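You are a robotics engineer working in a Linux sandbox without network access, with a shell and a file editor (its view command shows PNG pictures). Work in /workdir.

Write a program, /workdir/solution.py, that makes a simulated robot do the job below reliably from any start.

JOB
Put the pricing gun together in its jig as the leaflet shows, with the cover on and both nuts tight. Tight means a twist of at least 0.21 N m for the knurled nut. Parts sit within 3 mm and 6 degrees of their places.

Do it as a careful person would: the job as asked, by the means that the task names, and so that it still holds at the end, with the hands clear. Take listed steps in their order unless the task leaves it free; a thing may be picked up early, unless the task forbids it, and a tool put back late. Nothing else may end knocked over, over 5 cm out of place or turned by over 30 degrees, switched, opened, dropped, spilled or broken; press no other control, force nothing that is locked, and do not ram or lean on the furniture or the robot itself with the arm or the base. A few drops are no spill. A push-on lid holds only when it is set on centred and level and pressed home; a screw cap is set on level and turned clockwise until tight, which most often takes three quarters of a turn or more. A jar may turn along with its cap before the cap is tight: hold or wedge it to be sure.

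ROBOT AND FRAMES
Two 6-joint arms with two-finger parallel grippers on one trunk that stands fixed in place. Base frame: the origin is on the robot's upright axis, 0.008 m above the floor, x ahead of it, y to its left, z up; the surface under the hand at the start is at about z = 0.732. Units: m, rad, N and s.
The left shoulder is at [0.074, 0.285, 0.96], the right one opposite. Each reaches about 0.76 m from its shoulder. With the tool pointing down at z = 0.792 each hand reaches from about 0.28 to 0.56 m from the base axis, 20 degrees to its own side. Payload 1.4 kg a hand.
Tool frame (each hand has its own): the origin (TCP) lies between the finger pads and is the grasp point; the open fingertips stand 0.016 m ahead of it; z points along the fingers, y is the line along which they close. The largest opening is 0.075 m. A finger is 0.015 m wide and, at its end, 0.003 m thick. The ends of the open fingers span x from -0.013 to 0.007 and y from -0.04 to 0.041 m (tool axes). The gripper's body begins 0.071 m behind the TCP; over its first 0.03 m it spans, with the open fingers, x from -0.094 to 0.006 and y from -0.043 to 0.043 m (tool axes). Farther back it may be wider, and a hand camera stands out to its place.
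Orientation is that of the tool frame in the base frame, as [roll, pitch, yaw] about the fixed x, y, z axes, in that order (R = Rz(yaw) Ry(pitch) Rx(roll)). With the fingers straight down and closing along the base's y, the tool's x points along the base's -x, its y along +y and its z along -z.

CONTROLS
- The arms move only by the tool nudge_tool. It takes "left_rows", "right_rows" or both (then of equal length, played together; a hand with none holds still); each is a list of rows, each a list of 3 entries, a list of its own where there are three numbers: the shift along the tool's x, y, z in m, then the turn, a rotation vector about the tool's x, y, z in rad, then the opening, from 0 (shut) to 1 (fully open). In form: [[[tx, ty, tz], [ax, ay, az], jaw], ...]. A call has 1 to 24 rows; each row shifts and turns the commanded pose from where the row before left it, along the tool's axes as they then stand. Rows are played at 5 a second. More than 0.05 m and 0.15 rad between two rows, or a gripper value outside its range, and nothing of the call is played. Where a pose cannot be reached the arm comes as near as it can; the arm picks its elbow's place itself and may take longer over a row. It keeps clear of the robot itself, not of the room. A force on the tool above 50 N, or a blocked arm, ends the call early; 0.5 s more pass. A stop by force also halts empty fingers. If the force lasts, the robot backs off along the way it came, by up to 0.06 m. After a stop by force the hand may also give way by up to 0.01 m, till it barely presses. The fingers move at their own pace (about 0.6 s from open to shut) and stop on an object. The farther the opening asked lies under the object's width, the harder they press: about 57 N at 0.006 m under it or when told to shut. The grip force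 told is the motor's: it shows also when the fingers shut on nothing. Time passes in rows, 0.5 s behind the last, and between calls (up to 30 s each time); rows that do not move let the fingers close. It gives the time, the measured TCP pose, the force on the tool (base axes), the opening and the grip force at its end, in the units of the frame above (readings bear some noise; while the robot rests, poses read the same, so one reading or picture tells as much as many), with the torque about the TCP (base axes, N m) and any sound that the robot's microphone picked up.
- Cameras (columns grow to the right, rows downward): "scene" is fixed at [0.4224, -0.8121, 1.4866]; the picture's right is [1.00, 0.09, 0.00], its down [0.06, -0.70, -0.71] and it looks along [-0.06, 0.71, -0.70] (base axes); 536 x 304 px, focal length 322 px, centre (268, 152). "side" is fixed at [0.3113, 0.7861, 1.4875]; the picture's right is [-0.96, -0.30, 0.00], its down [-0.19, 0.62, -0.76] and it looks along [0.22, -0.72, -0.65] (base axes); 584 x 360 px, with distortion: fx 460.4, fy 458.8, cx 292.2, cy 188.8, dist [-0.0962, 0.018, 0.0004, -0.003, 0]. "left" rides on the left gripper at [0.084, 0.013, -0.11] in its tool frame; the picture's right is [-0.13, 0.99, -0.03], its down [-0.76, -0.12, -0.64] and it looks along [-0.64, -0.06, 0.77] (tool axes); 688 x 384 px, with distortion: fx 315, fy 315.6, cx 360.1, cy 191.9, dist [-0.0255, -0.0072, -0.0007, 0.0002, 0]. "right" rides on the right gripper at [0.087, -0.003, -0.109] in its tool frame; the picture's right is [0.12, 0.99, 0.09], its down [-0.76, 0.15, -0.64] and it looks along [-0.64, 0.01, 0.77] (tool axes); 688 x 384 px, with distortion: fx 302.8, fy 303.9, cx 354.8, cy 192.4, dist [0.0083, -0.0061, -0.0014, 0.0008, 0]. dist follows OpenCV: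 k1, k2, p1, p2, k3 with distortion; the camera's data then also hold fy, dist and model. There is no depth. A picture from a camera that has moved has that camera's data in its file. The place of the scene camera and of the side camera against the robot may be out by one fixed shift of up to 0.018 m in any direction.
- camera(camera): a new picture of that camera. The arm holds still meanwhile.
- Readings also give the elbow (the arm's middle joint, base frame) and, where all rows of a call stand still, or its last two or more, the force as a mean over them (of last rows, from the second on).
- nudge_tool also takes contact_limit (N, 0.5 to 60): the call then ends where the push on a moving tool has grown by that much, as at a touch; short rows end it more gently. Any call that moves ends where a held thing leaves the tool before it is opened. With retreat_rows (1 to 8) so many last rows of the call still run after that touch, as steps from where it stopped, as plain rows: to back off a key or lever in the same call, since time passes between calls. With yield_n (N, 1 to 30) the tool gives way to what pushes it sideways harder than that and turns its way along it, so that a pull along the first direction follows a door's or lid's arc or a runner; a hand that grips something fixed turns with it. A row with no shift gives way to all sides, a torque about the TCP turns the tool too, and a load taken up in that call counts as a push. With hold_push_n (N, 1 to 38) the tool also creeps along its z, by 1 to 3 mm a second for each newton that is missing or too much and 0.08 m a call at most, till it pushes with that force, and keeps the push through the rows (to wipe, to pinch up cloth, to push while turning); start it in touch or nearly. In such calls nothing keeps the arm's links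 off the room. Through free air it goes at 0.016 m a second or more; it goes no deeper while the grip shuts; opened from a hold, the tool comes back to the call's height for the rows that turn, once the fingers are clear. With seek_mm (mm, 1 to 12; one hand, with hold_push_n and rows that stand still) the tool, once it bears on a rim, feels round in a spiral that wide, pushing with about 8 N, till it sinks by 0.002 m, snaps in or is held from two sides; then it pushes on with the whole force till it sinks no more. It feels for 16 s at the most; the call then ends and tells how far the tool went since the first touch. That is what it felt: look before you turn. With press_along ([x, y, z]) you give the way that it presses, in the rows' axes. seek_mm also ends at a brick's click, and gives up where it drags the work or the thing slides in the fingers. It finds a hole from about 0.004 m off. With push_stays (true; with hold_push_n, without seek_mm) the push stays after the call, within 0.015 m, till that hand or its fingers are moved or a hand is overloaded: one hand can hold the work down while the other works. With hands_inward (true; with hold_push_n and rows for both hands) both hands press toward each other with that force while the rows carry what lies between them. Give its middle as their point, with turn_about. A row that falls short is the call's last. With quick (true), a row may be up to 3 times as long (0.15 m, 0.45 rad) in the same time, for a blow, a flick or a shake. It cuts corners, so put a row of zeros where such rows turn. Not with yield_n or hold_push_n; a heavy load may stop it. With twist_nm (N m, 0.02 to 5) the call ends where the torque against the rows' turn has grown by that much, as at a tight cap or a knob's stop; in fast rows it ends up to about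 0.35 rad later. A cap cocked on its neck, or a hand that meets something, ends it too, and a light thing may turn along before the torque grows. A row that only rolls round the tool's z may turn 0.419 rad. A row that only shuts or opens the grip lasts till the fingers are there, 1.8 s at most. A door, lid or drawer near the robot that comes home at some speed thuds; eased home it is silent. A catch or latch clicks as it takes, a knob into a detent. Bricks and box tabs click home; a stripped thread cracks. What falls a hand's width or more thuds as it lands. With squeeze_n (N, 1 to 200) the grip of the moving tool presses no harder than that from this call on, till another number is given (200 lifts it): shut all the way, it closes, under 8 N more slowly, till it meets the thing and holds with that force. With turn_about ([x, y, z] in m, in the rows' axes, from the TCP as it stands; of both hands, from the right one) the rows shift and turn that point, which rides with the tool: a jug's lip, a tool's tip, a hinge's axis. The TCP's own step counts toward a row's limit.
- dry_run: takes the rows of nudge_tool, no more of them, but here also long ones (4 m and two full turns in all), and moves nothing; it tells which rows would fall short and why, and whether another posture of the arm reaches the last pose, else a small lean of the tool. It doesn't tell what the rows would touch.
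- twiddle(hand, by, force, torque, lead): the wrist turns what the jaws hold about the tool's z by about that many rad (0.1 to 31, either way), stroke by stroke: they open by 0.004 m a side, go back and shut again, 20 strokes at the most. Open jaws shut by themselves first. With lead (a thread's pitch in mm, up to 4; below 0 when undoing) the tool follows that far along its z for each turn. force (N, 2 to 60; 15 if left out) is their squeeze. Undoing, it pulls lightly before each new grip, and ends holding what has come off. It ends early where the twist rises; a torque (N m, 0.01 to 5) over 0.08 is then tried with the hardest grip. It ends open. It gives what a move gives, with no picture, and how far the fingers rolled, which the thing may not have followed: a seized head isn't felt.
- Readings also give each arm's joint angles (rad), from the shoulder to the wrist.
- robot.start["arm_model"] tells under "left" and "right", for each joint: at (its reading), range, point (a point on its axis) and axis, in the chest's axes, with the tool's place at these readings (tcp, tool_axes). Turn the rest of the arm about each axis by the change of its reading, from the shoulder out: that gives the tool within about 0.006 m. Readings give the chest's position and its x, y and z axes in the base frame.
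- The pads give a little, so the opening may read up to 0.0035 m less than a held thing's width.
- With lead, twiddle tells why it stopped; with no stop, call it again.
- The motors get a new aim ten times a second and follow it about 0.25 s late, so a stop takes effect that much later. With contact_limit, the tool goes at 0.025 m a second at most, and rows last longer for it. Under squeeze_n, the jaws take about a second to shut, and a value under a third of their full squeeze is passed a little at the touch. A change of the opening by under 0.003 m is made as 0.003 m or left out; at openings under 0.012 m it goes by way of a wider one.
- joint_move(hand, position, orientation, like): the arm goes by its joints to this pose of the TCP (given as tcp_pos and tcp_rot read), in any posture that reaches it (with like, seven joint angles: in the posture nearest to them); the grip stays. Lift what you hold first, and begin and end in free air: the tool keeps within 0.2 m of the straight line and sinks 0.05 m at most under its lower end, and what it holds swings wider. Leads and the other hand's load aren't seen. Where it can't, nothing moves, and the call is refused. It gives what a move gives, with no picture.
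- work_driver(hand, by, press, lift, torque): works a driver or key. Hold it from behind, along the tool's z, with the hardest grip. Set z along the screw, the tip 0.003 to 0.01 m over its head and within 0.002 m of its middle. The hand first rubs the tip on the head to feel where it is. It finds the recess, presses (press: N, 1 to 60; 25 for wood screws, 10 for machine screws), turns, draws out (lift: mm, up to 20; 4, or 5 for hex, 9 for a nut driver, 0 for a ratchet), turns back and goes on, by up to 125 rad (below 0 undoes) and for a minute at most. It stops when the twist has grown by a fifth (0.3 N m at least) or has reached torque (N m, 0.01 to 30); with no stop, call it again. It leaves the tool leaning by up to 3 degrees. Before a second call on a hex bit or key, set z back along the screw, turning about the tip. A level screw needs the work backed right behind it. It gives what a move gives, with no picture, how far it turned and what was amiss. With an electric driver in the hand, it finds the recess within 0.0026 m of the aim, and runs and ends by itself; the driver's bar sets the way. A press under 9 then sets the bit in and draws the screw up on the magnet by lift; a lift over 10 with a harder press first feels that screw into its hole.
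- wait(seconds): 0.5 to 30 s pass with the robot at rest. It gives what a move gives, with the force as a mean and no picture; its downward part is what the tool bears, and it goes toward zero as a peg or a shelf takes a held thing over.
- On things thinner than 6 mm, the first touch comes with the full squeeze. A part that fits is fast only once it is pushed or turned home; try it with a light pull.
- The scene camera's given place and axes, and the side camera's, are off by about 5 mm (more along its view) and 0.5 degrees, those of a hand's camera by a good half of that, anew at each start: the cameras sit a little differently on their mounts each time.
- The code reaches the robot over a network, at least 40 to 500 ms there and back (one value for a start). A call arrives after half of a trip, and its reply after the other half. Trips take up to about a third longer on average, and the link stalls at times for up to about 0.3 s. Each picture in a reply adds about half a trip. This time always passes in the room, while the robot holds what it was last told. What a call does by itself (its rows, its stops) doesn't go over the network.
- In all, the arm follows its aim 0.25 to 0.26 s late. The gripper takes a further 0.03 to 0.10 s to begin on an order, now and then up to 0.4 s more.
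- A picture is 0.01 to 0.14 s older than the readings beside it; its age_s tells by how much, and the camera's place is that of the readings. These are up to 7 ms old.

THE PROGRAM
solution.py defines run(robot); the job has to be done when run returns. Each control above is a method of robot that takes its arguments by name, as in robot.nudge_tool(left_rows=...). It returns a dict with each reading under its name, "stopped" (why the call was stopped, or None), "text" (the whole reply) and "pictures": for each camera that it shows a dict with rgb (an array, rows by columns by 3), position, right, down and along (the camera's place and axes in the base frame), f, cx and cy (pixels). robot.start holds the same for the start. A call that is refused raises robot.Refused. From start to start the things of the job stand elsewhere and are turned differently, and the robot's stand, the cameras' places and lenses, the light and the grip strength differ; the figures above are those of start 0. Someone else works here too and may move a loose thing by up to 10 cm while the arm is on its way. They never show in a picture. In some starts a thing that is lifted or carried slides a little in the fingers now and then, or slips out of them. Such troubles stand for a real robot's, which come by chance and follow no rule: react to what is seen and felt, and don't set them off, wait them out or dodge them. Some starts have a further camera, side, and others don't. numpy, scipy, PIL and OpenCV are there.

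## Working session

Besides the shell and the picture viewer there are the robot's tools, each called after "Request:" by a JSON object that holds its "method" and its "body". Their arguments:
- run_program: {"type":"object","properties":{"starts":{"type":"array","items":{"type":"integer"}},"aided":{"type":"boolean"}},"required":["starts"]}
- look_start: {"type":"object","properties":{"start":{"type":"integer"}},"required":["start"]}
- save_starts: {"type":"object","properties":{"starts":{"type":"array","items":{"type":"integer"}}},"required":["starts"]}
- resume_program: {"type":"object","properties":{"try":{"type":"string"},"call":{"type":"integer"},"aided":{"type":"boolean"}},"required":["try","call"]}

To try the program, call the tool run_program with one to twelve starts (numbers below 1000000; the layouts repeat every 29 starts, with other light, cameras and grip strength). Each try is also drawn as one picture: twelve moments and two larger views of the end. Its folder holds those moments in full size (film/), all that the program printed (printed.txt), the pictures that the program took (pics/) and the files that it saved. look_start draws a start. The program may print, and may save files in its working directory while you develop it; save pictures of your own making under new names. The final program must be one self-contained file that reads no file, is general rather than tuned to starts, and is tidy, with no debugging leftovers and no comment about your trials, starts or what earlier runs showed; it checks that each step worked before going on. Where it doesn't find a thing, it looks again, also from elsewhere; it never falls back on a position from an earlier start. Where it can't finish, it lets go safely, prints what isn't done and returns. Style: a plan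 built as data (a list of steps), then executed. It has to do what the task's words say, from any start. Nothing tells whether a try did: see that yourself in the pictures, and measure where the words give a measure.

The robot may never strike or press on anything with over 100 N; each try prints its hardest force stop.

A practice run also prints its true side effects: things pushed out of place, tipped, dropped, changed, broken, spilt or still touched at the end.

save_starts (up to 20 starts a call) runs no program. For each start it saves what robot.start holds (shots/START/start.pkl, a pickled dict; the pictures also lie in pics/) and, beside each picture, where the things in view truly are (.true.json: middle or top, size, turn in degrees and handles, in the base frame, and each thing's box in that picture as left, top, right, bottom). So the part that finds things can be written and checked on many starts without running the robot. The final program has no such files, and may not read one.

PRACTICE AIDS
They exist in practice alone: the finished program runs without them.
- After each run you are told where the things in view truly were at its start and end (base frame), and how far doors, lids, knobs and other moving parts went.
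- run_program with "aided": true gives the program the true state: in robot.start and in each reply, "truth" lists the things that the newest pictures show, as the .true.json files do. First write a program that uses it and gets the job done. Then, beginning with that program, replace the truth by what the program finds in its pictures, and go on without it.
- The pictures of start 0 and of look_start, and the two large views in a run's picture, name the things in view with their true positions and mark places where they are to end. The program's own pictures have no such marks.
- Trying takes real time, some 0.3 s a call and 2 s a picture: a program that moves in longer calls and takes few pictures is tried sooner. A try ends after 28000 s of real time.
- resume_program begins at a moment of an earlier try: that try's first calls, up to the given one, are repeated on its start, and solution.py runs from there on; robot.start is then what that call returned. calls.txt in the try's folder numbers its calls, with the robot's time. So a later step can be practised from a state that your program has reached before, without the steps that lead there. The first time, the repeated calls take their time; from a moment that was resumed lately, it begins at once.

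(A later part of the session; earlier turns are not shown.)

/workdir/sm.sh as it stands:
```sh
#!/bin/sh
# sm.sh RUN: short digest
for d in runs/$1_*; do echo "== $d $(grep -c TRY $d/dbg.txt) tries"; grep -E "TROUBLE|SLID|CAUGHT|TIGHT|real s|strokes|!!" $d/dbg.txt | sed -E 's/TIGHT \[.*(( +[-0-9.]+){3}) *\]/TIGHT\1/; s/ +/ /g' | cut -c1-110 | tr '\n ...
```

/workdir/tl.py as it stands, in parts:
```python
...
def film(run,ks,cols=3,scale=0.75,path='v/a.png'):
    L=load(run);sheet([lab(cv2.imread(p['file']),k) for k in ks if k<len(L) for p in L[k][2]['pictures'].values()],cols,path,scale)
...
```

Request:
{"method": "run_program", "body": {"starts": [88,1033,1034,1035,1036,1037,1038,1039,1040,1041,1042,1043], "aided": true}}

```text
start 88: the program ran to its end; ended at 529 s after 295 calls; force stops 0; side effects: none; picture: runs/027_start88/film.png
truly, at the start (base frame, m): price label roll middle [0.459, -0.247, 0.761], turned -12.0 degrees; guide roller middle [0.45, -0.145, 0.761], turned -17.0 degrees; feed wheel middle [0.306, -0.24, 0.761], turned 8.0 degrees; ink roller middle [0.498, -0.317, 0.761], turned -20.0 degrees; print head middle [0.557, 0.242, 0.761], turned 150.0 degrees; trigger lever middle [0.469, 0.289, 0.761], turned 44.0 degrees; pricing gun cover middle [0.325, 0.164, 0.76], turned 67.0 degrees; knurled nut middle [0.377, -0.194, 0.757], turned 78.0 degrees; knurled nut middle [0.384, -0.333, 0.749], turned 145.0 degrees; pricing gun parts board middle [0.387, 0.023, 0.75], turned -95.0 degrees; pricing gun shell middle [0.449, 0.016, 0.77], turned -95.0 degrees; yellow t-shirt middle [0.666, -0.347, 0.779], its own corners (two of the hem, then the upper outer ends) [[0.583, -0.329, 0.743], [0.676, -0.32, 0.743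], [0.673, -0.449, 0.743], [0.615, -0.267, 0.743]], the middle of its top edge [0.747, -0.424, 0.749], 17% lying open; spray bottle middle [0.703, -0.039, 0.877], turned -21.0 degrees
truly, at the end (base frame, m): price label roll middle [0.486, 0.031, 0.765], turned 22.0 degrees; guide roller middle [0.491, 0.08, 0.765], turned 6.0 degrees; feed wheel middle [0.419, 0.085, 0.765], turned -39.0 degrees; ink roller middle [0.419, 0.126, 0.765], turned 113.0 degrees; print head middle [0.461, 0.109, 0.765], turned -96.0 degrees; trigger lever middle [0.424, -0.013, 0.765], turned -94.0 degrees; pricing gun cover middle [0.45, 0.016, 0.771], turned -96.0 degrees; knurled nut middle [0.465, -0.084, 0.787], turned -8.0 degrees; knurled nut middle [0.458, 0.069, 0.787], turned -4.0 degrees; pen pot middle [0.471, 0.507, 0.791], turned -57.0 degrees; pricing gun parts board middle [0.387, 0.023, 0.75], turned -95.0 degrees; pricing gun shell middle [0.449, 0.016, 0.77], turned -96.0 degrees; yellow t-shirt middle [0.666, -0.347, 0.779], its own corners (two of the hem, then the upper outer ends) [[0.583, -0.329, 0.743], [0.676, -0.32, 0.743], [0.673, -0.449, 0.743], [0.615, -0.267, 0.743]], the middle of its top edge [0.747, -0.424, 0.749], 17% lying open
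find the jig and the parts
lay the nuts ready
fit the print head
fit the ink roller
fit the feed wheel
fit the label roll
fit the guide roller
fit the trigger
put the cover on
screw on the nut at the head
screw on the nut at the handle
take the hands clear
The pricing gun is together, with both nuts tight.

start 1033: the program ran to its end; ended at 607 s after 316 calls; force stops 0; side effects: none; picture: runs/027_start1033/film.png
truly, at the start (base frame, m): price label roll middle [0.553, -0.393, 0.754], turned -2.0 degrees; guide roller middle [0.644, -0.234, 0.754], turned -52.0 degrees; feed wheel middle [0.418, -0.385, 0.754], turned -107.0 degrees; ink roller middle [0.405, -0.124, 0.762], turned -80.0 degrees; print head middle [0.555, 0.243, 0.762], turned 97.0 degrees; trigger lever middle [0.503, 0.198, 0.762], turned 85.0 degrees; pricing gun cover middle [0.389, 0.088, 0.761], turned -104.0 degrees; knurled nut middle [0.404, -0.324, 0.759], turned -116.0 degrees; knurled nut middle [0.487, -0.433, 0.75], turned -154.0 degrees; pen pot middle [0.459, -0.578, 0.793], turned -107.0 degrees
truly, at the end (base frame, m): price label roll middle [0.557, -0.021, 0.766], turned 33.0 degrees; guide roller middle [0.562, 0.026, 0.766], turned -35.0 degrees; feed wheel middle [0.493, 0.031, 0.766], turned -90.0 degrees; ink roller middle [0.493, 0.07, 0.766], turned -51.0 degrees; print head middle [0.533, 0.053, 0.766], turned -96.0 degrees; trigger lever middle [0.5, -0.063, 0.766], turned -93.0 degrees; pricing gun cover middle [0.522, -0.035, 0.772], turned -96.0 degrees; knurled nut middle [0.53, 0.016, 0.787], turned 1.0 degrees; knurled nut middle [0.537, -0.13, 0.787], turned -19.0 degrees; pen pot middle [0.459, -0.578, 0.793],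 turned -107.0 degrees; pricing gun parts board middle [0.463, -0.028, 0.752], turned -95.0 degrees
find the jig and the parts
lay the nuts ready
fit the print head
fit the ink roller
fit the feed wheel
fit the label roll
fit the guide roller
fit the trigger
put the cover on
screw on the nut at the head
screw on the nut at the handle
take the hands clear
The pricing gun is together, with both nuts tight.

start 1034: the program ran to its end; ended at 562 s after 358 calls; force stops 0; side effects: none; picture: runs/027_start1034/film.png
truly, at the start (base frame, m): price label roll middle [0.597, -0.137, 0.751], turned -43.0 degrees; guide roller middle [0.508, -0.133, 0.751], turned 92.0 degrees; feed wheel middle [0.449, -0.133, 0.751], turned 164.0 degrees; ink roller middle [0.343, -0.041, 0.751], turned -120.0 degrees; print head middle [0.568, 0.306, 0.751], turned 168.0 degrees; trigger lever middle [0.622, 0.384, 0.751], turned 25.0 degrees; pricing gun cover middle [0.366, 0.339, 0.75], turned -155.0 degrees; knurled nut middle [0.429, -0.086, 0.747], turned 79.0 degrees; knurled nut middle [0.411, -0.022, 0.747], turned -34.0 degrees; pricing gun parts board middle [0.464, 0.086, 0.741], turned -94.0 degrees; pricing gun shell middle [0.525, 0.081, 0.76], turned -94.0 degrees; pen pot middle [0.513, -0.407, 0.781], turned -175.0 degrees
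truly, at the end (base frame, m): price label roll middle [0.561, 0.097, 0.755], turned -20.0 degrees; feed wheel middle [0.494, 0.148, 0.755], turned -152.0 degrees; ink roller middle [0.493, 0.188, 0.755], turned -66.0 degrees; print head middle [0.534, 0.171, 0.755], turned -94.0 degrees; trigger lever middle [0.501, 0.052, 0.755], turned -94.0 degrees; pricing gun cover middle [0.527, 0.081, 0.761], turned -94.0 degrees; knurled nut middle [0.544, -0.017, 0.777], turned -95.0 degrees; knurled nut middle [0.532, 0.133, 0.777], turned 167.0 degrees; pen pot middle [0.513, -0.407, 0.781], turned -175.0 degrees; pricing gun parts board middle [0.465, 0.086, 0.741], turned -94.0 degrees; pricing gun shell middle [0.526, 0.081, 0.76], turned -94.0 degrees
find the jig and the parts
lay the nuts ready
fit the print head
  the print head is not where it was
  the print head is not where it was
fit the ink roller
fit the feed wheel
fit the label roll
fit the guide roller
fit the trigger
put the cover on
screw on the nut at the head
screw on the nut at the handle
take the hands clear
The pricing gun is together, with both nuts tight.

start 1035: the program ran to its end; ended at 565 s after 346 calls; force stops 0; side effects: none; picture: runs/027_start1035/film.png
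truly, at the start (base frame, m): price label roll middle [0.604, -0.198, 0.753], turned -92.0 degrees; guide roller middle [0.445, -0.089, 0.753], turned 160.0 degrees; feed wheel middle [0.375, -0.1, 0.753], turned -154.0 degrees; ink roller middle [0.468, -0.205, 0.753], turned -27.0 degrees; print head middle [0.578, 0.279, 0.753], turned 20.0 degrees; trigger lever middle [0.494, 0.237, 0.753], turned -104.0 degrees; pricing gun cover middle [0.377, 0.132, 0.752], turned -88.0 degrees; knurled nut middle [0.46, -0.255, 0.75], turned 135.0 degrees; knurled nut middle [0.406, -0.268, 0.75], turned 144.0 degrees; pricing gun parts board middle [0.468, 0.018, 0.743], turned -85.0 degrees; pricing gun shell middle [0.528, 0.022, 0.762], turned -85.0 degrees
truly, at the end (base frame, m): price label roll middle [0.56, 0.043, 0.757], turned -66.0 degrees; feed wheel middle [0.487, 0.083, 0.757], turned -122.0 degrees; print head middle [0.523, 0.112, 0.757], turned -84.0 degrees; trigger lever middle [0.508, -0.01, 0.757], turned -85.0 degrees; pricing gun cover middle [0.529, 0.023, 0.763], turned -85.0 degrees; knurled nut middle [0.561, -0.069, 0.778], turned -97.0 degrees; knurled nut middle [0.527, 0.074, 0.779], turned -30.0 degrees; pricing gun parts board middle [0.469, 0.018, 0.743], turned -85.0 degrees; pricing gun shell middle [0.529, 0.022, 0.762], turned -85.0 degrees
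find the jig and the parts
lay the nuts ready
fit the print head
fit the ink roller
fit the feed wheel
fit the label roll
fit the guide roller
fit the trigger
put the cover on
screw on the nut at the head
screw on the nut at the handle
take the hands clear
The pricing gun is together, with both nuts tight.

start 1036: the program ran to its end; ended at 663 s after 417 calls; force stops 0; side effects: none; picture: runs/027_start1036/film.png
truly, at the start (base frame, m): price label roll middle [0.494, -0.23, 0.765], turned -161.0 degrees; guide roller middle [0.589, -0.072, 0.76], turned -65.0 degrees; feed wheel middle [0.484, -0.147, 0.769], turned 163.0 degrees; ink roller middle [0.565, -0.038, 0.76], turned 32.0 degrees; print head middle [0.503, 0.374, 0.769], turned 107.0 degrees; trigger lever middle [0.392, 0.384, 0.769], turned -100.0 degrees; pricing gun cover middle [0.275, 0.25, 0.767], turned -92.0 degrees; knurled nut middle [0.494, -0.082, 0.765], turned -83.0 degrees; knurled nut middle [0.314, -0.184, 0.765], turned 11.0 degrees; pricing gun parts board middle [0.389, 0.12, 0.758], turned -89.0 degrees; pricing gun shell middle [0.45, 0.12, 0.777], turned -89.0 degrees
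truly, at the end (base frame, m): price label roll middle [0.484, 0.14, 0.773], turned -69.0 degrees; guide roller middle [0.483, 0.187, 0.773], turned -34.0 degrees; feed wheel middle [0.413, 0.184, 0.773], turned -76.0 degrees; ink roller middle [0.408, 0.224, 0.773], turned 56.0 degrees; print head middle [0.451, 0.211, 0.773], turned -88.0 degrees; trigger lever middle [0.428, 0.089, 0.773], turned -89.0 degrees; pricing gun cover middle [0.451, 0.12, 0.779], turned -90.0 degrees; knurled nut middle [0.453, 0.173, 0.795], turned -131.0 degrees; knurled nut middle [0.478, 0.025, 0.795], turned -127.0 degrees; pricing gun parts board middle [0.389, 0.12, 0.758], turned -89.0 degrees; pricing gun shell middle [0.451, 0.12, 0.777], turned -89.0 degrees
find the jig and the parts
lay the nuts ready
fit the print head
fit the ink roller
  the ink roller does not go on
fit the feed wheel
fit the label roll
fit the guide roller
fit the trigger
put the cover on
screw on the nut at the head
screw on the nut at the handle
take the hands clear
The pricing gun is together, with both nuts tight.

start 1037: the program ran to its end; ended at 565 s after 376 calls; force stops 0; side effects: none; picture: runs/027_start1037/film.png
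truly, at the start (base frame, m): price label roll middle [0.59, -0.178, 0.751], turned 109.0 degrees; guide roller middle [0.468, -0.19, 0.751], turned -116.0 degrees; feed wheel middle [0.492, -0.279, 0.743], turned -54.0 degrees; ink roller middle [0.539, -0.283, 0.743], turned -78.0 degrees; print head middle [0.574, 0.302, 0.751], turned -125.0 degrees; trigger lever middle [0.529, 0.415, 0.751], turned 151.0 degrees; pricing gun cover middle [0.369, 0.273, 0.75], turned -88.0 degrees; knurled nut middle [0.417, -0.245, 0.739], turned 110.0 degrees; knurled nut middle [0.386, -0.077, 0.748], turned 137.0 degrees; pricing gun parts board middle [0.444, 0.112, 0.741], turned -90.0 degrees; pricing gun shell middle [0.504, 0.111, 0.76], turned -90.0 degrees; spray bottle middle [0.364, 0.617, 0.867], turned 169.0 degrees
truly, at the end (base frame, m): price label roll middle [0.538, 0.129, 0.755], turned 169.0 degrees; guide roller middle [0.538, 0.176, 0.755], turned -114.0 degrees; feed wheel middle [0.469, 0.175, 0.755], turned 29.0 degrees; ink roller middle [0.466, 0.215, 0.755], turned -8.0 degrees; print head middle [0.507, 0.201, 0.755], turned -91.0 degrees; trigger lever middle [0.482, 0.081, 0.755], turned -91.0 degrees; pricing gun cover middle [0.504, 0.112, 0.761], turned -91.0 degrees; knurled nut middle [0.508, 0.163, 0.777], turned 116.0 degrees; knurled nut middle [0.528, 0.017, 0.777], turned 108.0 degrees; spray bottle middle [0.364, 0.617, 0.867], turned 169.0 degrees; pricing gun parts board middle [0.444, 0.113, 0.741], turned -90.0 degrees; pricing gun shell middle [0.504, 0.111, 0.76], turned -91.0 degrees
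find the jig and the parts
lay the nuts ready
  the nut is not where it was
fit the print head
fit the ink roller
fit the feed wheel
fit the label roll
fit the guide roller
fit the trigger
put the cover on
screw on the nut at the head
screw on the nut at the handle
take the hands clear
The pricing gun is together, with both nuts tight.

start 1038: the program ran to its end; ended at 488 s after 317 calls; force stops 0; side effects: none; picture: runs/027_start1038/film.png
truly, at the start (base frame, m): price label roll middle [0.565, -0.281, 0.759], turned 66.0 degrees; guide roller middle [0.471, -0.15, 0.761], turned 115.0 degrees; feed wheel middle [0.524, -0.374, 0.753], turned -17.0 degrees; ink roller middle [0.447, -0.28, 0.761], turned -114.0 degrees; print head middle [0.56, 0.258, 0.761], turned 119.0 degrees; trigger lever middle [0.443, 0.258, 0.761], turned -160.0 degrees; pricing gun cover middle [0.334, 0.105, 0.76], turned -88.0 degrees; knurled nut middle [0.595, -0.193, 0.749], turned -179.0 degrees; knurled nut middle [0.353, -0.275, 0.758], turned -62.0 degrees; pricing gun parts board middle [0.416, 0.026, 0.751], turned -93.0 degrees; pricing gun shell middle [0.477, 0.021, 0.77], turned -93.0 degrees
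truly, at the end (base frame, m): price label roll middle [0.512, 0.037, 0.765], turned 161.0 degrees; guide roller middle [0.515, 0.085, 0.765], turned 125.0 degrees; feed wheel middle [0.444, 0.088, 0.765], turned -19.0 degrees; print head middle [0.484, 0.112, 0.765], turned -93.0 degrees; trigger lever middle [0.452, -0.008, 0.765], turned -94.0 degrees; pricing gun cover middle [0.477, 0.02, 0.771], turned -94.0 degrees; knurled nut middle [0.483, 0.074, 0.787], turned 159.0 degrees; knurled nut middle [0.497, -0.077, 0.787], turned -75.0 degrees; pen pot middle [0.482, 0.543, 0.791], turned 72.0 degrees; pricing gun parts board middle [0.416, 0.025, 0.751], turned -93.0 degrees; pricing gun shell middle [0.477, 0.021, 0.77], turned -94.0 degrees
find the jig and the parts
lay the nuts ready
fit the print head
fit the ink roller
fit the feed wheel
fit the label roll
fit the guide roller
fit the trigger
put the cover on
screw on the nut at the head
screw on the nut at the handle
take the hands clear
The pricing gun is together, with both nuts tight.

start 1039: the program ran to its end; ended at 483 s after 315 calls; force stops 0; side effects: none; picture: runs/027_start1039/film.png
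truly, at the start (base frame, m): price label roll middle [0.552, -0.33, 0.751], turned 74.0 degrees; guide roller middle [0.435, -0.357, 0.754], turned -98.0 degrees; feed wheel middle [0.534, -0.251, 0.754], turned 166.0 degrees; ink roller middle [0.321, -0.294, 0.754], turned -1.0 degrees; print head middle [0.541, 0.16, 0.754], turned -15.0 degrees; trigger lever middle [0.399, 0.215, 0.754], turned 100.0 degrees; pricing gun cover middle [0.306, 0.094, 0.752], turned -91.0 degrees; knurled nut middle [0.472, -0.374, 0.75], turned 93.0 degrees; knurled nut middle [0.278, -0.379, 0.75], turned -79.0 degrees; pricing gun parts board middle [0.385, -0.053, 0.743], turned -91.0 degrees; pricing gun shell middle [0.448, -0.055, 0.762], turned -91.0 degrees; pen pot middle [0.529, -0.583, 0.783], turned 46.0 degrees
truly, at the end (base frame, m): price label roll middle [0.483, -0.037, 0.758], turned 112.0 degrees; feed wheel middle [0.411, 0.012, 0.758], turned -146.0 degrees; ink roller middle [0.409, 0.054, 0.758], turned 78.0 degrees; print head middle [0.451, 0.038, 0.758], turned -92.0 degrees; trigger lever middle [0.423, -0.086, 0.758], turned -91.0 degrees; pricing gun cover middle [0.448, -0.055, 0.764], turned -92.0 degrees; knurled nut middle [0.471, -0.155, 0.78], turned -168.0 degrees; knurled nut middle [0.452, -0.001, 0.78], turned -173.0 degrees; pricing gun parts board middle [0.384, -0.053, 0.743], turned -91.0 degrees; pen pot middle [0.529, -0.583, 0.783], turned 46.0 degrees; pricing gun shell middle [0.447, -0.055, 0.762], turned -92.0 degrees
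find the jig and the parts
lay the nuts ready
fit the print head
fit the ink roller
fit the feed wheel
fit the label roll
fit the guide roller
fit the trigger
put the cover on
screw on the nut at the head
screw on the nut at the handle
take the hands clear
The pricing gun is together, with both nuts tight.

start 1040: the program ran to its end; ended at 456 s after 300 calls; force stops 0; side effects: none; picture: runs/027_start1040/film.png
truly, at the start (base frame, m): price label roll middle [0.294, -0.258, 0.758], turned 115.0 degrees; guide roller middle [0.457, -0.321, 0.749], turned -82.0 degrees; feed wheel middle [0.4, -0.134, 0.758], turned 30.0 degrees; ink roller middle [0.554, -0.068, 0.749], turned -89.0 degrees; print head middle [0.528, 0.271, 0.758], turned -8.0 degrees; trigger lever middle [0.418, 0.303, 0.758], turned -69.0 degrees; pricing gun cover middle [0.321, 0.196, 0.756], turned -96.0 degrees; knurled nut middle [0.482, -0.192, 0.754], turned 43.0 degrees; knurled nut middle [0.566, -0.207, 0.746], turned -49.0 degrees; pricing gun parts board middle [0.395, 0.053, 0.747], turned -94.0 degrees; pricing gun shell middle [0.454, 0.048, 0.766], turned -94.0 degrees
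truly, at the end (base frame, m): price label roll middle [0.489, 0.063, 0.761], turned 87.0 degrees; feed wheel middle [0.423, 0.113, 0.761], turned 54.0 degrees; ink roller middle [0.422, 0.152, 0.761], turned -64.0 degrees; print head middle [0.462, 0.136, 0.761], turned -94.0 degrees; trigger lever middle [0.431, 0.019, 0.761], turned -92.0 degrees; pricing gun cover middle [0.455, 0.047, 0.767], turned -94.0 degrees; knurled nut middle [0.473, -0.048, 0.783], turned -18.0 degrees; knurled nut middle [0.461, 0.099, 0.783], turned -97.0 degrees; pricing gun parts board middle [0.395, 0.053, 0.747], turned -94.0 degrees; pricing gun shell middle [0.454, 0.047, 0.766], turned -94.0 degrees; yellow t-shirt middle [0.685, -0.308, 0.776], its own corners (two of the hem, then the upper outer ends) [[0.601, -0.293, 0.741], [0.693, -0.281, 0.741], [0.694, -0.411, 0.74], [0.631, -0.23, 0.74]], the middle of its top edge [0.768, -0.383, 0.746], 17% lying open
find the jig and the parts
lay the nuts ready
fit the print head
fit the ink roller
fit the feed wheel
fit the label roll
  the label roll lies otherwise than it seemed
fit the guide roller
fit the trigger
put the cover on
screw on the nut at the head
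screw on the nut at the handle
take the hands clear
The pricing gun is together, with both nuts tight.

start 1041: the program ran to its end; ended at 648 s after 454 calls; force stops 0; side effects: none; picture: runs/027_start1041/film.png
truly, at the start (base frame, m): price label roll middle [0.468, -0.306, 0.748], turned 103.0 degrees; guide roller middle [0.459, -0.124, 0.756], turned 161.0 degrees; feed wheel middle [0.622, -0.206, 0.754], turned 161.0 degrees; ink roller middle [0.502, -0.191, 0.756], turned -104.0 degrees; print head middle [0.555, 0.362, 0.756], turned 139.0 degrees; trigger lever middle [0.552, 0.262, 0.756], turned -59.0 degrees; pricing gun cover middle [0.359, 0.165, 0.755], turned -110.0 degrees; knurled nut middle [0.499, -0.158, 0.753], turned -116.0 degrees; knurled nut middle [0.587, -0.125, 0.753], turned 44.0 degrees; pricing gun parts board middle [0.464, 0.079, 0.746], turned -91.0 degrees; pricing gun shell middle [0.525, 0.076, 0.765], turned -91.0 degrees
truly, at the end (base frame, m): price label roll middle [0.564, 0.096, 0.76], turned 149.0 degrees; guide roller middle [0.565, 0.143, 0.76], turned 174.0 degrees; feed wheel middle [0.494, 0.143, 0.76], turned -147.0 degrees; ink roller middle [0.491, 0.183, 0.76], turned -76.0 degrees; print head middle [0.533, 0.169, 0.76], turned -93.0 degrees; trigger lever middle [0.507, 0.047, 0.76], turned -90.0 degrees; pricing gun cover middle [0.529, 0.077, 0.766], turned -92.0 degrees; knurled nut middle [0.552, -0.019, 0.782], turned 54.0 degrees; knurled nut middle [0.533, 0.131, 0.782], turned -126.0 degrees; pricing gun parts board middle [0.468, 0.08, 0.746], turned -91.0 degrees; pricing gun shell middle [0.529, 0.078, 0.765], turned -92.0 degrees
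find the jig and the parts
lay the nuts ready
fit the print head
fit the ink roller
fit the feed wheel
fit the label roll
fit the guide roller
fit the trigger
put the cover on
screw on the nut at the head
screw on the nut at the handle
  the hand is held up beside the nut
  the fingers lost the nut
  the hand is held up beside the nut
take the hands clear
The pricing gun is together, with both nuts tight.

start 1042: the program ran to its end; ended at 170 s after 98 calls; force stops 0; side effects: none; picture: runs/027_start1042/film.png
truly, at the start (base frame, m): price label roll middle [0.327, -0.305, 0.752], turned 154.0 degrees; guide roller middle [0.314, -0.033, 0.761], turned 172.0 degrees; feed wheel middle [0.368, -0.07, 0.761], turned 96.0 degrees; ink roller middle [0.582, -0.127, 0.752], turned -58.0 degrees; print head middle [0.6, 0.27, 0.757], turned 134.0 degrees; trigger lever middle [0.429, 0.296, 0.761], turned -46.0 degrees; pricing gun cover middle [0.332, 0.19, 0.759], turned -104.0 degrees; knurled nut middle [0.456, -0.154, 0.757], turned -56.0 degrees; knurled nut middle [0.389, -0.268, 0.757], turned -117.0 degrees; pricing gun parts board middle [0.412, 0.054, 0.75], turned -94.0 degrees; pricing gun shell middle [0.471, 0.049, 0.769], turned -94.0 degrees
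truly, at the end (base frame, m): price label roll middle [0.327, -0.305, 0.752], turned 154.0 degrees; guide roller middle [0.314, -0.033, 0.761], turned 172.0 degrees; feed wheel middle [0.368, -0.07, 0.761], turned 96.0 degrees; ink roller middle [0.582, -0.127, 0.752], turned -58.0 degrees; print head middle [0.6, 0.27, 0.757], turned 134.0 degrees; trigger lever middle [0.429, 0.296, 0.761], turned -46.0 degrees; pricing gun cover middle [0.332, 0.19, 0.759], turned -104.0 degrees; knurled nut middle [0.352, 0.007, 0.757], turned -29.0 degrees; knurled nut middle [0.389, -0.268, 0.757], turned -117.0 degrees; pen pot middle [0.544, 0.504, 0.791], turned 176.0 degrees; pricing gun parts board middle [0.412, 0.054, 0.75], turned -94.0 degrees; pricing gun shell middle [0.471, 0.049, 0.769], turned -94.0 degrees
find the jig and the parts
lay the nuts ready
fit the print head
  the print head lies otherwise than it seemed
  the print head lies otherwise than it seemed
  the print head lies otherwise than it seemed
  the print head lies otherwise than it seemed
  the print head lies otherwise than it seemed
  the print head lies otherwise than it seemed
  the print head lies otherwise than it seemed
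  the print head lies otherwise than it seemed
  the print head lies otherwise than it seemed
  the print head lies otherwise than it seemed
Not done: fit the print head; fit the ink roller; fit the feed wheel; fit the label roll; fit the guide roller; fit the trigger; put the cover on; screw on the nut at the head; screw on the nut at the handle

start 1043: the program ran to its end; ended at 683 s after 401 calls; force stops 0; side effects: none; picture: runs/027_start1043/film.png
truly, at the start (base frame, m): price label roll middle [0.35, -0.231, 0.767], turned 44.0 degrees; guide roller middle [0.507, -0.323, 0.759], turned -152.0 degrees; feed wheel middle [0.322, -0.314, 0.759], turned 118.0 degrees; ink roller middle [0.499, -0.227, 0.767], turned -84.0 degrees; print head middle [0.577, 0.164, 0.759], turned 15.0 degrees; trigger lever middle [0.553, 0.278, 0.767], turned -125.0 degrees; pricing gun cover middle [0.288, 0.286, 0.766], turned 98.0 degrees; knurled nut middle [0.418, -0.202, 0.763], turned 40.0 degrees; knurled nut middle [0.383, -0.302, 0.755], turned 8.0 degrees; pricing gun parts board middle [0.394, 0.055, 0.757], turned -95.0 degrees; pricing gun shell middle [0.454, 0.049, 0.776], turned -95.0 degrees; yellow t-shirt middle [0.678, -0.311, 0.786], its own corners (two of the hem, then the upper outer ends) [[0.595, -0.294, 0.75], [0.687, -0.284, 0.75], [0.686, -0.413, 0.749], [0.626, -0.232, 0.75]], the middle of its top edge [0.76, -0.387, 0.755], 17% lying open; pen pot middle [0.689, 0.004, 0.797], turned 31.0 degrees
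truly, at the end (base frame, m): price label roll middle [0.487, 0.064, 0.771], turned 58.0 degrees; guide roller middle [0.491, 0.111, 0.771], turned -47.0 degrees; feed wheel middle [0.422, 0.116, 0.771], turned -140.0 degrees; ink roller middle [0.421, 0.155, 0.771], turned -53.0 degrees; print head middle [0.462, 0.138, 0.771], turned -96.0 degrees; trigger lever middle [0.427, 0.021, 0.771], turned -95.0 degrees; pricing gun cover middle [0.452, 0.049, 0.777], turned -95.0 degrees; knurled nut middle [0.469, -0.047, 0.792], turned -4.0 degrees; knurled nut middle [0.46, 0.101, 0.792], turned -72.0 degrees; pricing gun parts board middle [0.392, 0.056, 0.757], turned -95.0 degrees; pricing gun shell middle [0.452, 0.049, 0.776], turned -95.0 degrees; yellow t-shirt middle [0.678, -0.311, 0.786], its own corners (two of the hem, then the upper outer ends) [[0.595, -0.294, 0.75], [0.687, -0.284, 0.75], [0.686, -0.413, 0.749], [0.626, -0.232, 0.75]], the middle of its top edge [0.76, -0.387, 0.755], 17% lying open
find the jig and the parts
lay the nuts ready
fit the print head
fit the ink roller
fit the feed wheel
fit the label roll
fit the guide roller
  the guide roller lies otherwise than it seemed
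fit the trigger
put the cover on
screw on the nut at the head
screw on the nut at the handle
take the hands clear
The pricing gun is together, with both nuts tight.
```

```bash
cd /workdir && export OMP_NUM_THREADS=1 && cp -r src src_v5; python exp/fin.py 027; ./sm.sh 027 | cut -c1-420; sed -n '/STEP fit the print/,$p' runs/027_start1042/dbg.txt | grep -v -E "find (cover|trig|label|feed|ink|guide|nut)" | cut -c1-150
```

```text
027_start1033 9 worst trigger 3.6 yaw 3 tilt 0 | trigger [0.3 3.5 0.7] 3 | shell 0.0 -1 | board 0.0 0
027_start1034 9 worst nut 1.2 yaw 0 tilt 0 | trigger [-0.1  0.3 -0.4] 0 | shell 0.0 0 | board 1.0 0
027_start1035 9 worst nut 1.9 yaw 1 tilt 0 | trigger [-0.1 -1.   0.7] 0 | shell 0.0 0 | board 1.0 0
027_start1036 9 worst nut 1.7 yaw 1 tilt 0 | trigger [-0.2 -0.3  0.6] 0 | shell 1.0 0 | board 0.0 0
027_start1037 9 worst trigger 1.5 yaw 0 tilt 0 | trigger [0.2 1.3 0.7] 0 | shell 1.0 -1 | board 1.0 0
027_start1038 9 worst cover 1.1 yaw 1 tilt 0 | trigger [-0.2  0.4  0.6] 0 | shell 1.0 -1 | board 1.0 0
027_start1039 9 worst cover 1.5 yaw 1 tilt 0 | trigger [0.2 0.9 0.5] 1 | shell 0.0 -1 | board 1.0 0
027_start1040 9 worst cover 1.9 yaw 2 tilt 0 | trigger [-0.5  1.6  0.7] 2 | shell 1.0 0 | board 0.0 0
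027_start1041 9 worst trigger 2.6 yaw 2 tilt 0 | trigger [1.  2.3 0.6] 2 | shell 1.0 -1 | board 4.1 0
== runs/027_start1033 9 tries
189 strokes left 140.0 35.0|245 TIGHT 0.31 0.47 0.47 40.6|265 strokes right 140.0 15.0|313 TIGHT 0.31 0.35 0.51 40.0|316 real s 1274.04 cpu 27.05|
== runs/027_start1034 9 tries
34 TROUBLE the print head is not where it was|37 TROUBLE the print head is not where it was|251 strokes left 200.0 10.0|283 TIGHT [0.1 0.47 0.53] 35.21|303 strokes right 110.0 30.0|355 TIGHT 0.4 0.36 0.51 35.01|358 real s 1081.13 cpu 41.94|
== runs/027_start1035 12 tries
226 strokes left 180.0 15.0|261 TIGHT [0.1 0.38 0.46] 38.0|290 strokes right 130.0 30.0|343 TIGHT 0.36 0.43 0.68 39.17|346 real s 1227.44 cpu 33.51|
== runs/027_start1036 14 tries
88 TROUBLE the ink roller does not go on|306 strokes left 210.0 -0.0|346 TIGHT 0.34 0.41 0.58 39.7|368 strokes left 210.0 10.0|414 TIGHT 0.17 0.47 0.47 39.95|417 real s 1408.67 cpu 39.85|
== runs/027_start1037 9 tries
32 TROUBLE the nut is not where it was|263 strokes left 200.0 10.0|299 TIGHT 0.22 0.32 0.5 39.15|318 strokes left 140.0 30.0|373 TIGHT 0.29 0.51 0.45 39.85|376 real s 1201.11 cpu 39.22|
== runs/027_start1038 11 tries
220 strokes left 210.0 5.0|254 TIGHT 0.26 0.35 0.52 37.1|274 strokes right 150.0 10.0|314 TIGHT 0.33 0.43 0.64 34.63|317 real s 982.15 cpu 32.77|
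== runs/027_start1039 10 tries
213 strokes left 200.0 20.0|243 !! ['stopped in row 14 (left hand): the held thing left the tool; the commanded pose is now the measured o|251 TIGHT 0.24 0.48 0.38 38.71|272 strokes right 170.0 -0.0|312 TIGHT 0.34 0.43 0.42 36.65|315 real s 1089.58 cpu 32.04|
== runs/027_start1040 9 tries
60 SLID|83 TROUBLE the label roll lies otherwise than it seemed|190 strokes left 210.0 10.0|229 TIGHT 0.05 0.38 0.49 38.75|230 !! ["left hand out of reach, approached as far as the arm can: row 1 (row 1: the arm can't take that pose |255 strokes right 160.0 5.0|297 TIGHT 0.3 0.47 0.55 39.55|300 real s 963.85 cpu 31.71|
== runs/027_start1041 10 tries
259 strokes left 160.0 20.0|308 TIGHT 0.15 0.56 0.4 41.75|328 strokes right 110.0 30.0|399 !! ["right hand out of reach, approached as far as the arm can: row 1 (row 1: the arm can't take that pose|400 TROUBLE the hand is held up beside the nut|402 strokes right 110.0 30.0|416 !! ['stopped in row 1 (right hand): the held thing left the tool; the commanded pose is now the measured o|417 TROUBLE the fingers lost the nu
== runs/027_start1042 0 tries
44 TROUBLE the print head lies otherwise than it seemed|46 TROUBLE the print head lies otherwise than it seemed|48 TROUBLE the print head lies otherwise than it seemed|52 TROUBLE the print head lies otherwise than it seemed|54 TROUBLE the print head lies otherwise than it seemed|87 TROUBLE the print head lies otherwise than it seemed|89 TROUBLE the print head lies otherwise than it seemed|93 TROUBLE the print head li
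== runs/027_start1043 11 tries
124 TROUBLE the guide roller lies otherwise than it seemed|246 strokes left 210.0 5.0|309 TIGHT 0.27 0.38 0.6 45.32|310 !! ["left hand out of reach, approached as far as the arm can: row 1 (row 1: the arm can't take that pose |331 strokes right 150.0 5.0|398 TIGHT 0.26 0.39 0.5 45.21|401 real s 1404.4 cpu 33.76|
== runs/027_start88 9 tries
186 strokes left 210.0 10.0|228 TIGHT 0.39 0.4 0.48 39.95|249 strokes right 160.0 5.0|292 TIGHT 0.27 0.5 0.42 39.85|295 real s 1147.36 cpu 29.08|
39 STEP fit the print head 64.7
39 plan print head left 29.5 3.45 True
42  sight print head 0.82 [-0.84 -0.55  0.14  0.01  0.77 -0.69] True
44  sight print head 0.39 [ 8.92 -2.35  1.15 -1.69  4.31 56.71] True
44 TROUBLE the print head lies otherwise than it seemed
44 plan print head left 17.55 1.91 True
46  sight print head 0.44 [-13.56  16.58  -6.14  -3.6    8.   -89.16] False
46 TROUBLE the print head lies otherwise than it seemed
46 plan print head left 19.99 1.56 True
48  sight print head 0.48 [ 0.68 15.28  7.49 15.29 -5.64 -9.63] False
48 TROUBLE the print head lies otherwise than it seemed
48 plan print head left 19.21 2.71 True
50  sight print head 0.46 [ 0.05 -1.49 -0.6  -1.17  2.44 -2.99] True
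52  sight print head 0.5 [13.27 -7.42 -2.2  -9.56 13.72 99.72] False
52 TROUBLE the print head lies otherwise than it seemed
52 plan print head left 19.94 1.33 True
54  sight print head 0.43 [ 12.21   6.99  -0.53   0.08   0.48 166.62] True
54 TROUBLE the print head lies otherwise than it seemed
82 find print head [0.85, 0.28, 0.24] (array([604.66, 277.59, 744.48]), 136, 13)
82 plan print head left 29.31 3.47 True
85  sight print head 0.87 [-0.48 -0.39 -0.02 -0.29  0.72 -0.5 ] True
87  sight print head 0.38 [-4.84 -3.14 -3.1  -2.35 12.79 59.64] True
87 TROUBLE the print head lies otherwise than it seemed
87 plan print head left 19.96 1.37 True
89  sight print head 0.77 [  3.82  -1.9    4.36   2.48 -13.3  -59.78] False
89 TROUBLE the print head lies otherwise than it seemed
89 plan print head left 29.73 3.52 True
91  sight print head 0.87 [ 0.81  0.1  -0.32 -0.3   0.4   0.21] True
93  sight print head 0.37 [-2.33 -2.95 -2.83 -2.13 12.81 60.26] True
93 TROUBLE the print head lies otherwise than it seemed
93 plan print head left 30.14 7.27 False
95  sight print head 0.78 [  2.97  -0.17   3.65   2.53 -13.41 -60.81] True
95 TROUBLE the print head lies otherwise than it seemed
95 plan print head left 29.81 3.54 True
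97  sight print head 0.44 [16.9   3.    4.71 14.4  12.08 83.69] True
97 TROUBLE the print head lies otherwise than it seemed
98 real s 215.33 cpu 44.28Traceback (most recent call last):
  File "/workdir/exp/fin.py", line 23, in <module>
    w=max(last,key=lambda k:np.linalg.norm(last[k][0]));tr=last.get(('trigger',0),[np.zeros(3),0])
ValueError: max() iterable argument is empty
```

```bash
cd /workdir && export OMP_NUM_THREADS=1 && sed -i 's/^    w=max(last/    if not last: print(d[5:],"nothing fitted");continue\n    w=max(last/' exp/fin.py; python exp/fin.py 027 | tail -3; cat exp/trig.py; python exp/trig.py 027 2>&1 | cut -c1-260; python -c "
from tl import *
film('027_start1042',[42,44,46,87],cols=2,scale=0.9)"
```

```text
027_start1042 nothing fitted
027_start1043 9 worst print head 1.4 yaw 1 tilt 0 | trigger [-0.2  0.4  0.7] 0 | shell 1.0 0 | board 2.2 0
027_start88 9 worst nut 2.0 yaw 2 tilt 0 | trigger [0.1 1.8 0.6] 2 | shell 0.0 -1 | board 0.0 0
import sys,glob,re;sys.path.insert(0,'/workdir')
from lib import *
fr=lambda t:pose([*t['centre'][:2],t['foot_top_z'][0]],turn(UP*t['yaw']*DEG));R=[]
for d in sum((sorted(glob.glob(f'runs/{r}_*')) for r in sys.argv[1:]),[]):
    L=load(d);txt=open(d+'/dbg.txt').read();ks=[int(re.search(r'(\d+) STEP '+s,txt)[1]) for s in('put the cover','screw on the nut at the head','screw on the nut at the handle','take the hands')]
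    sh=tr=None;row=[]
    for k,(n,a,o) in enumerate(L):
        for t in o.get('truth') or []:
            if t['name'].endswith('shell'): sh=t
            if t['name'].startswith('trigger'): tr=t
        if k in ks:
            rel=inverse(fr(sh))@fr(tr);row+=[rel[1,3]*1e3+23.38*sh['size'][0]/.2551,yaw_of(rel)/DEG]
    R.append(row);print(d[5:],np.round(row,1),re.findall(r'plan trigger (\w+ \S+)',txt)[-1])
print(np.mean(R,0),np.std(R,0))
027_start1033 [-1.  -2.  -0.  -1.   2.5  2.   3.5  3. ] left 19.9
027_start1034 [-0.7 -1.  -0.7 -1.   0.3  0.   0.3  0. ] left 14.77
027_start1035 [-1.   0.   0.9  0.   2.   1.  -1.   0. ] left 9.96
027_start1036 [-0.4  0.  -0.4  0.  -0.3 -1.  -0.3  0. ] left 0.01
027_start1037 [-1.3 -1.  -0.3 -1.   0.3 -1.   1.3  0. ] left 10.04
027_start1038 [-0.1 -1.  -0.1 -1.   0.4  0.   0.4  0. ] right 20.0
027_start1039 [ 0.4  0.   0.4  0.  -0.1  1.   0.9  1. ] right 5.0
027_start1040 [-0.3  0.  -0.3  0.   0.7  1.   1.6  2. ] left 4.95
027_start1041 [0.3 0.  1.3 0.  2.3 2.  2.3 2. ] left 9.94
Traceback (most recent call last):
  File "/workdir/exp/trig.py", line 5, in <module>
    L=load(d);txt=open(d+'/dbg.txt').read();ks=[int(re.search(r'(\d+) STEP '+s,txt)[1]) for s in('put the cover','screw on the nut at the head','screw on the nut at the handle','take the hands')]
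                                                    ~~~~~~~~~~~~~~~~~~~~~~~~~~~~~~~^^^
TypeError: 'NoneType' object is not subscriptable
```

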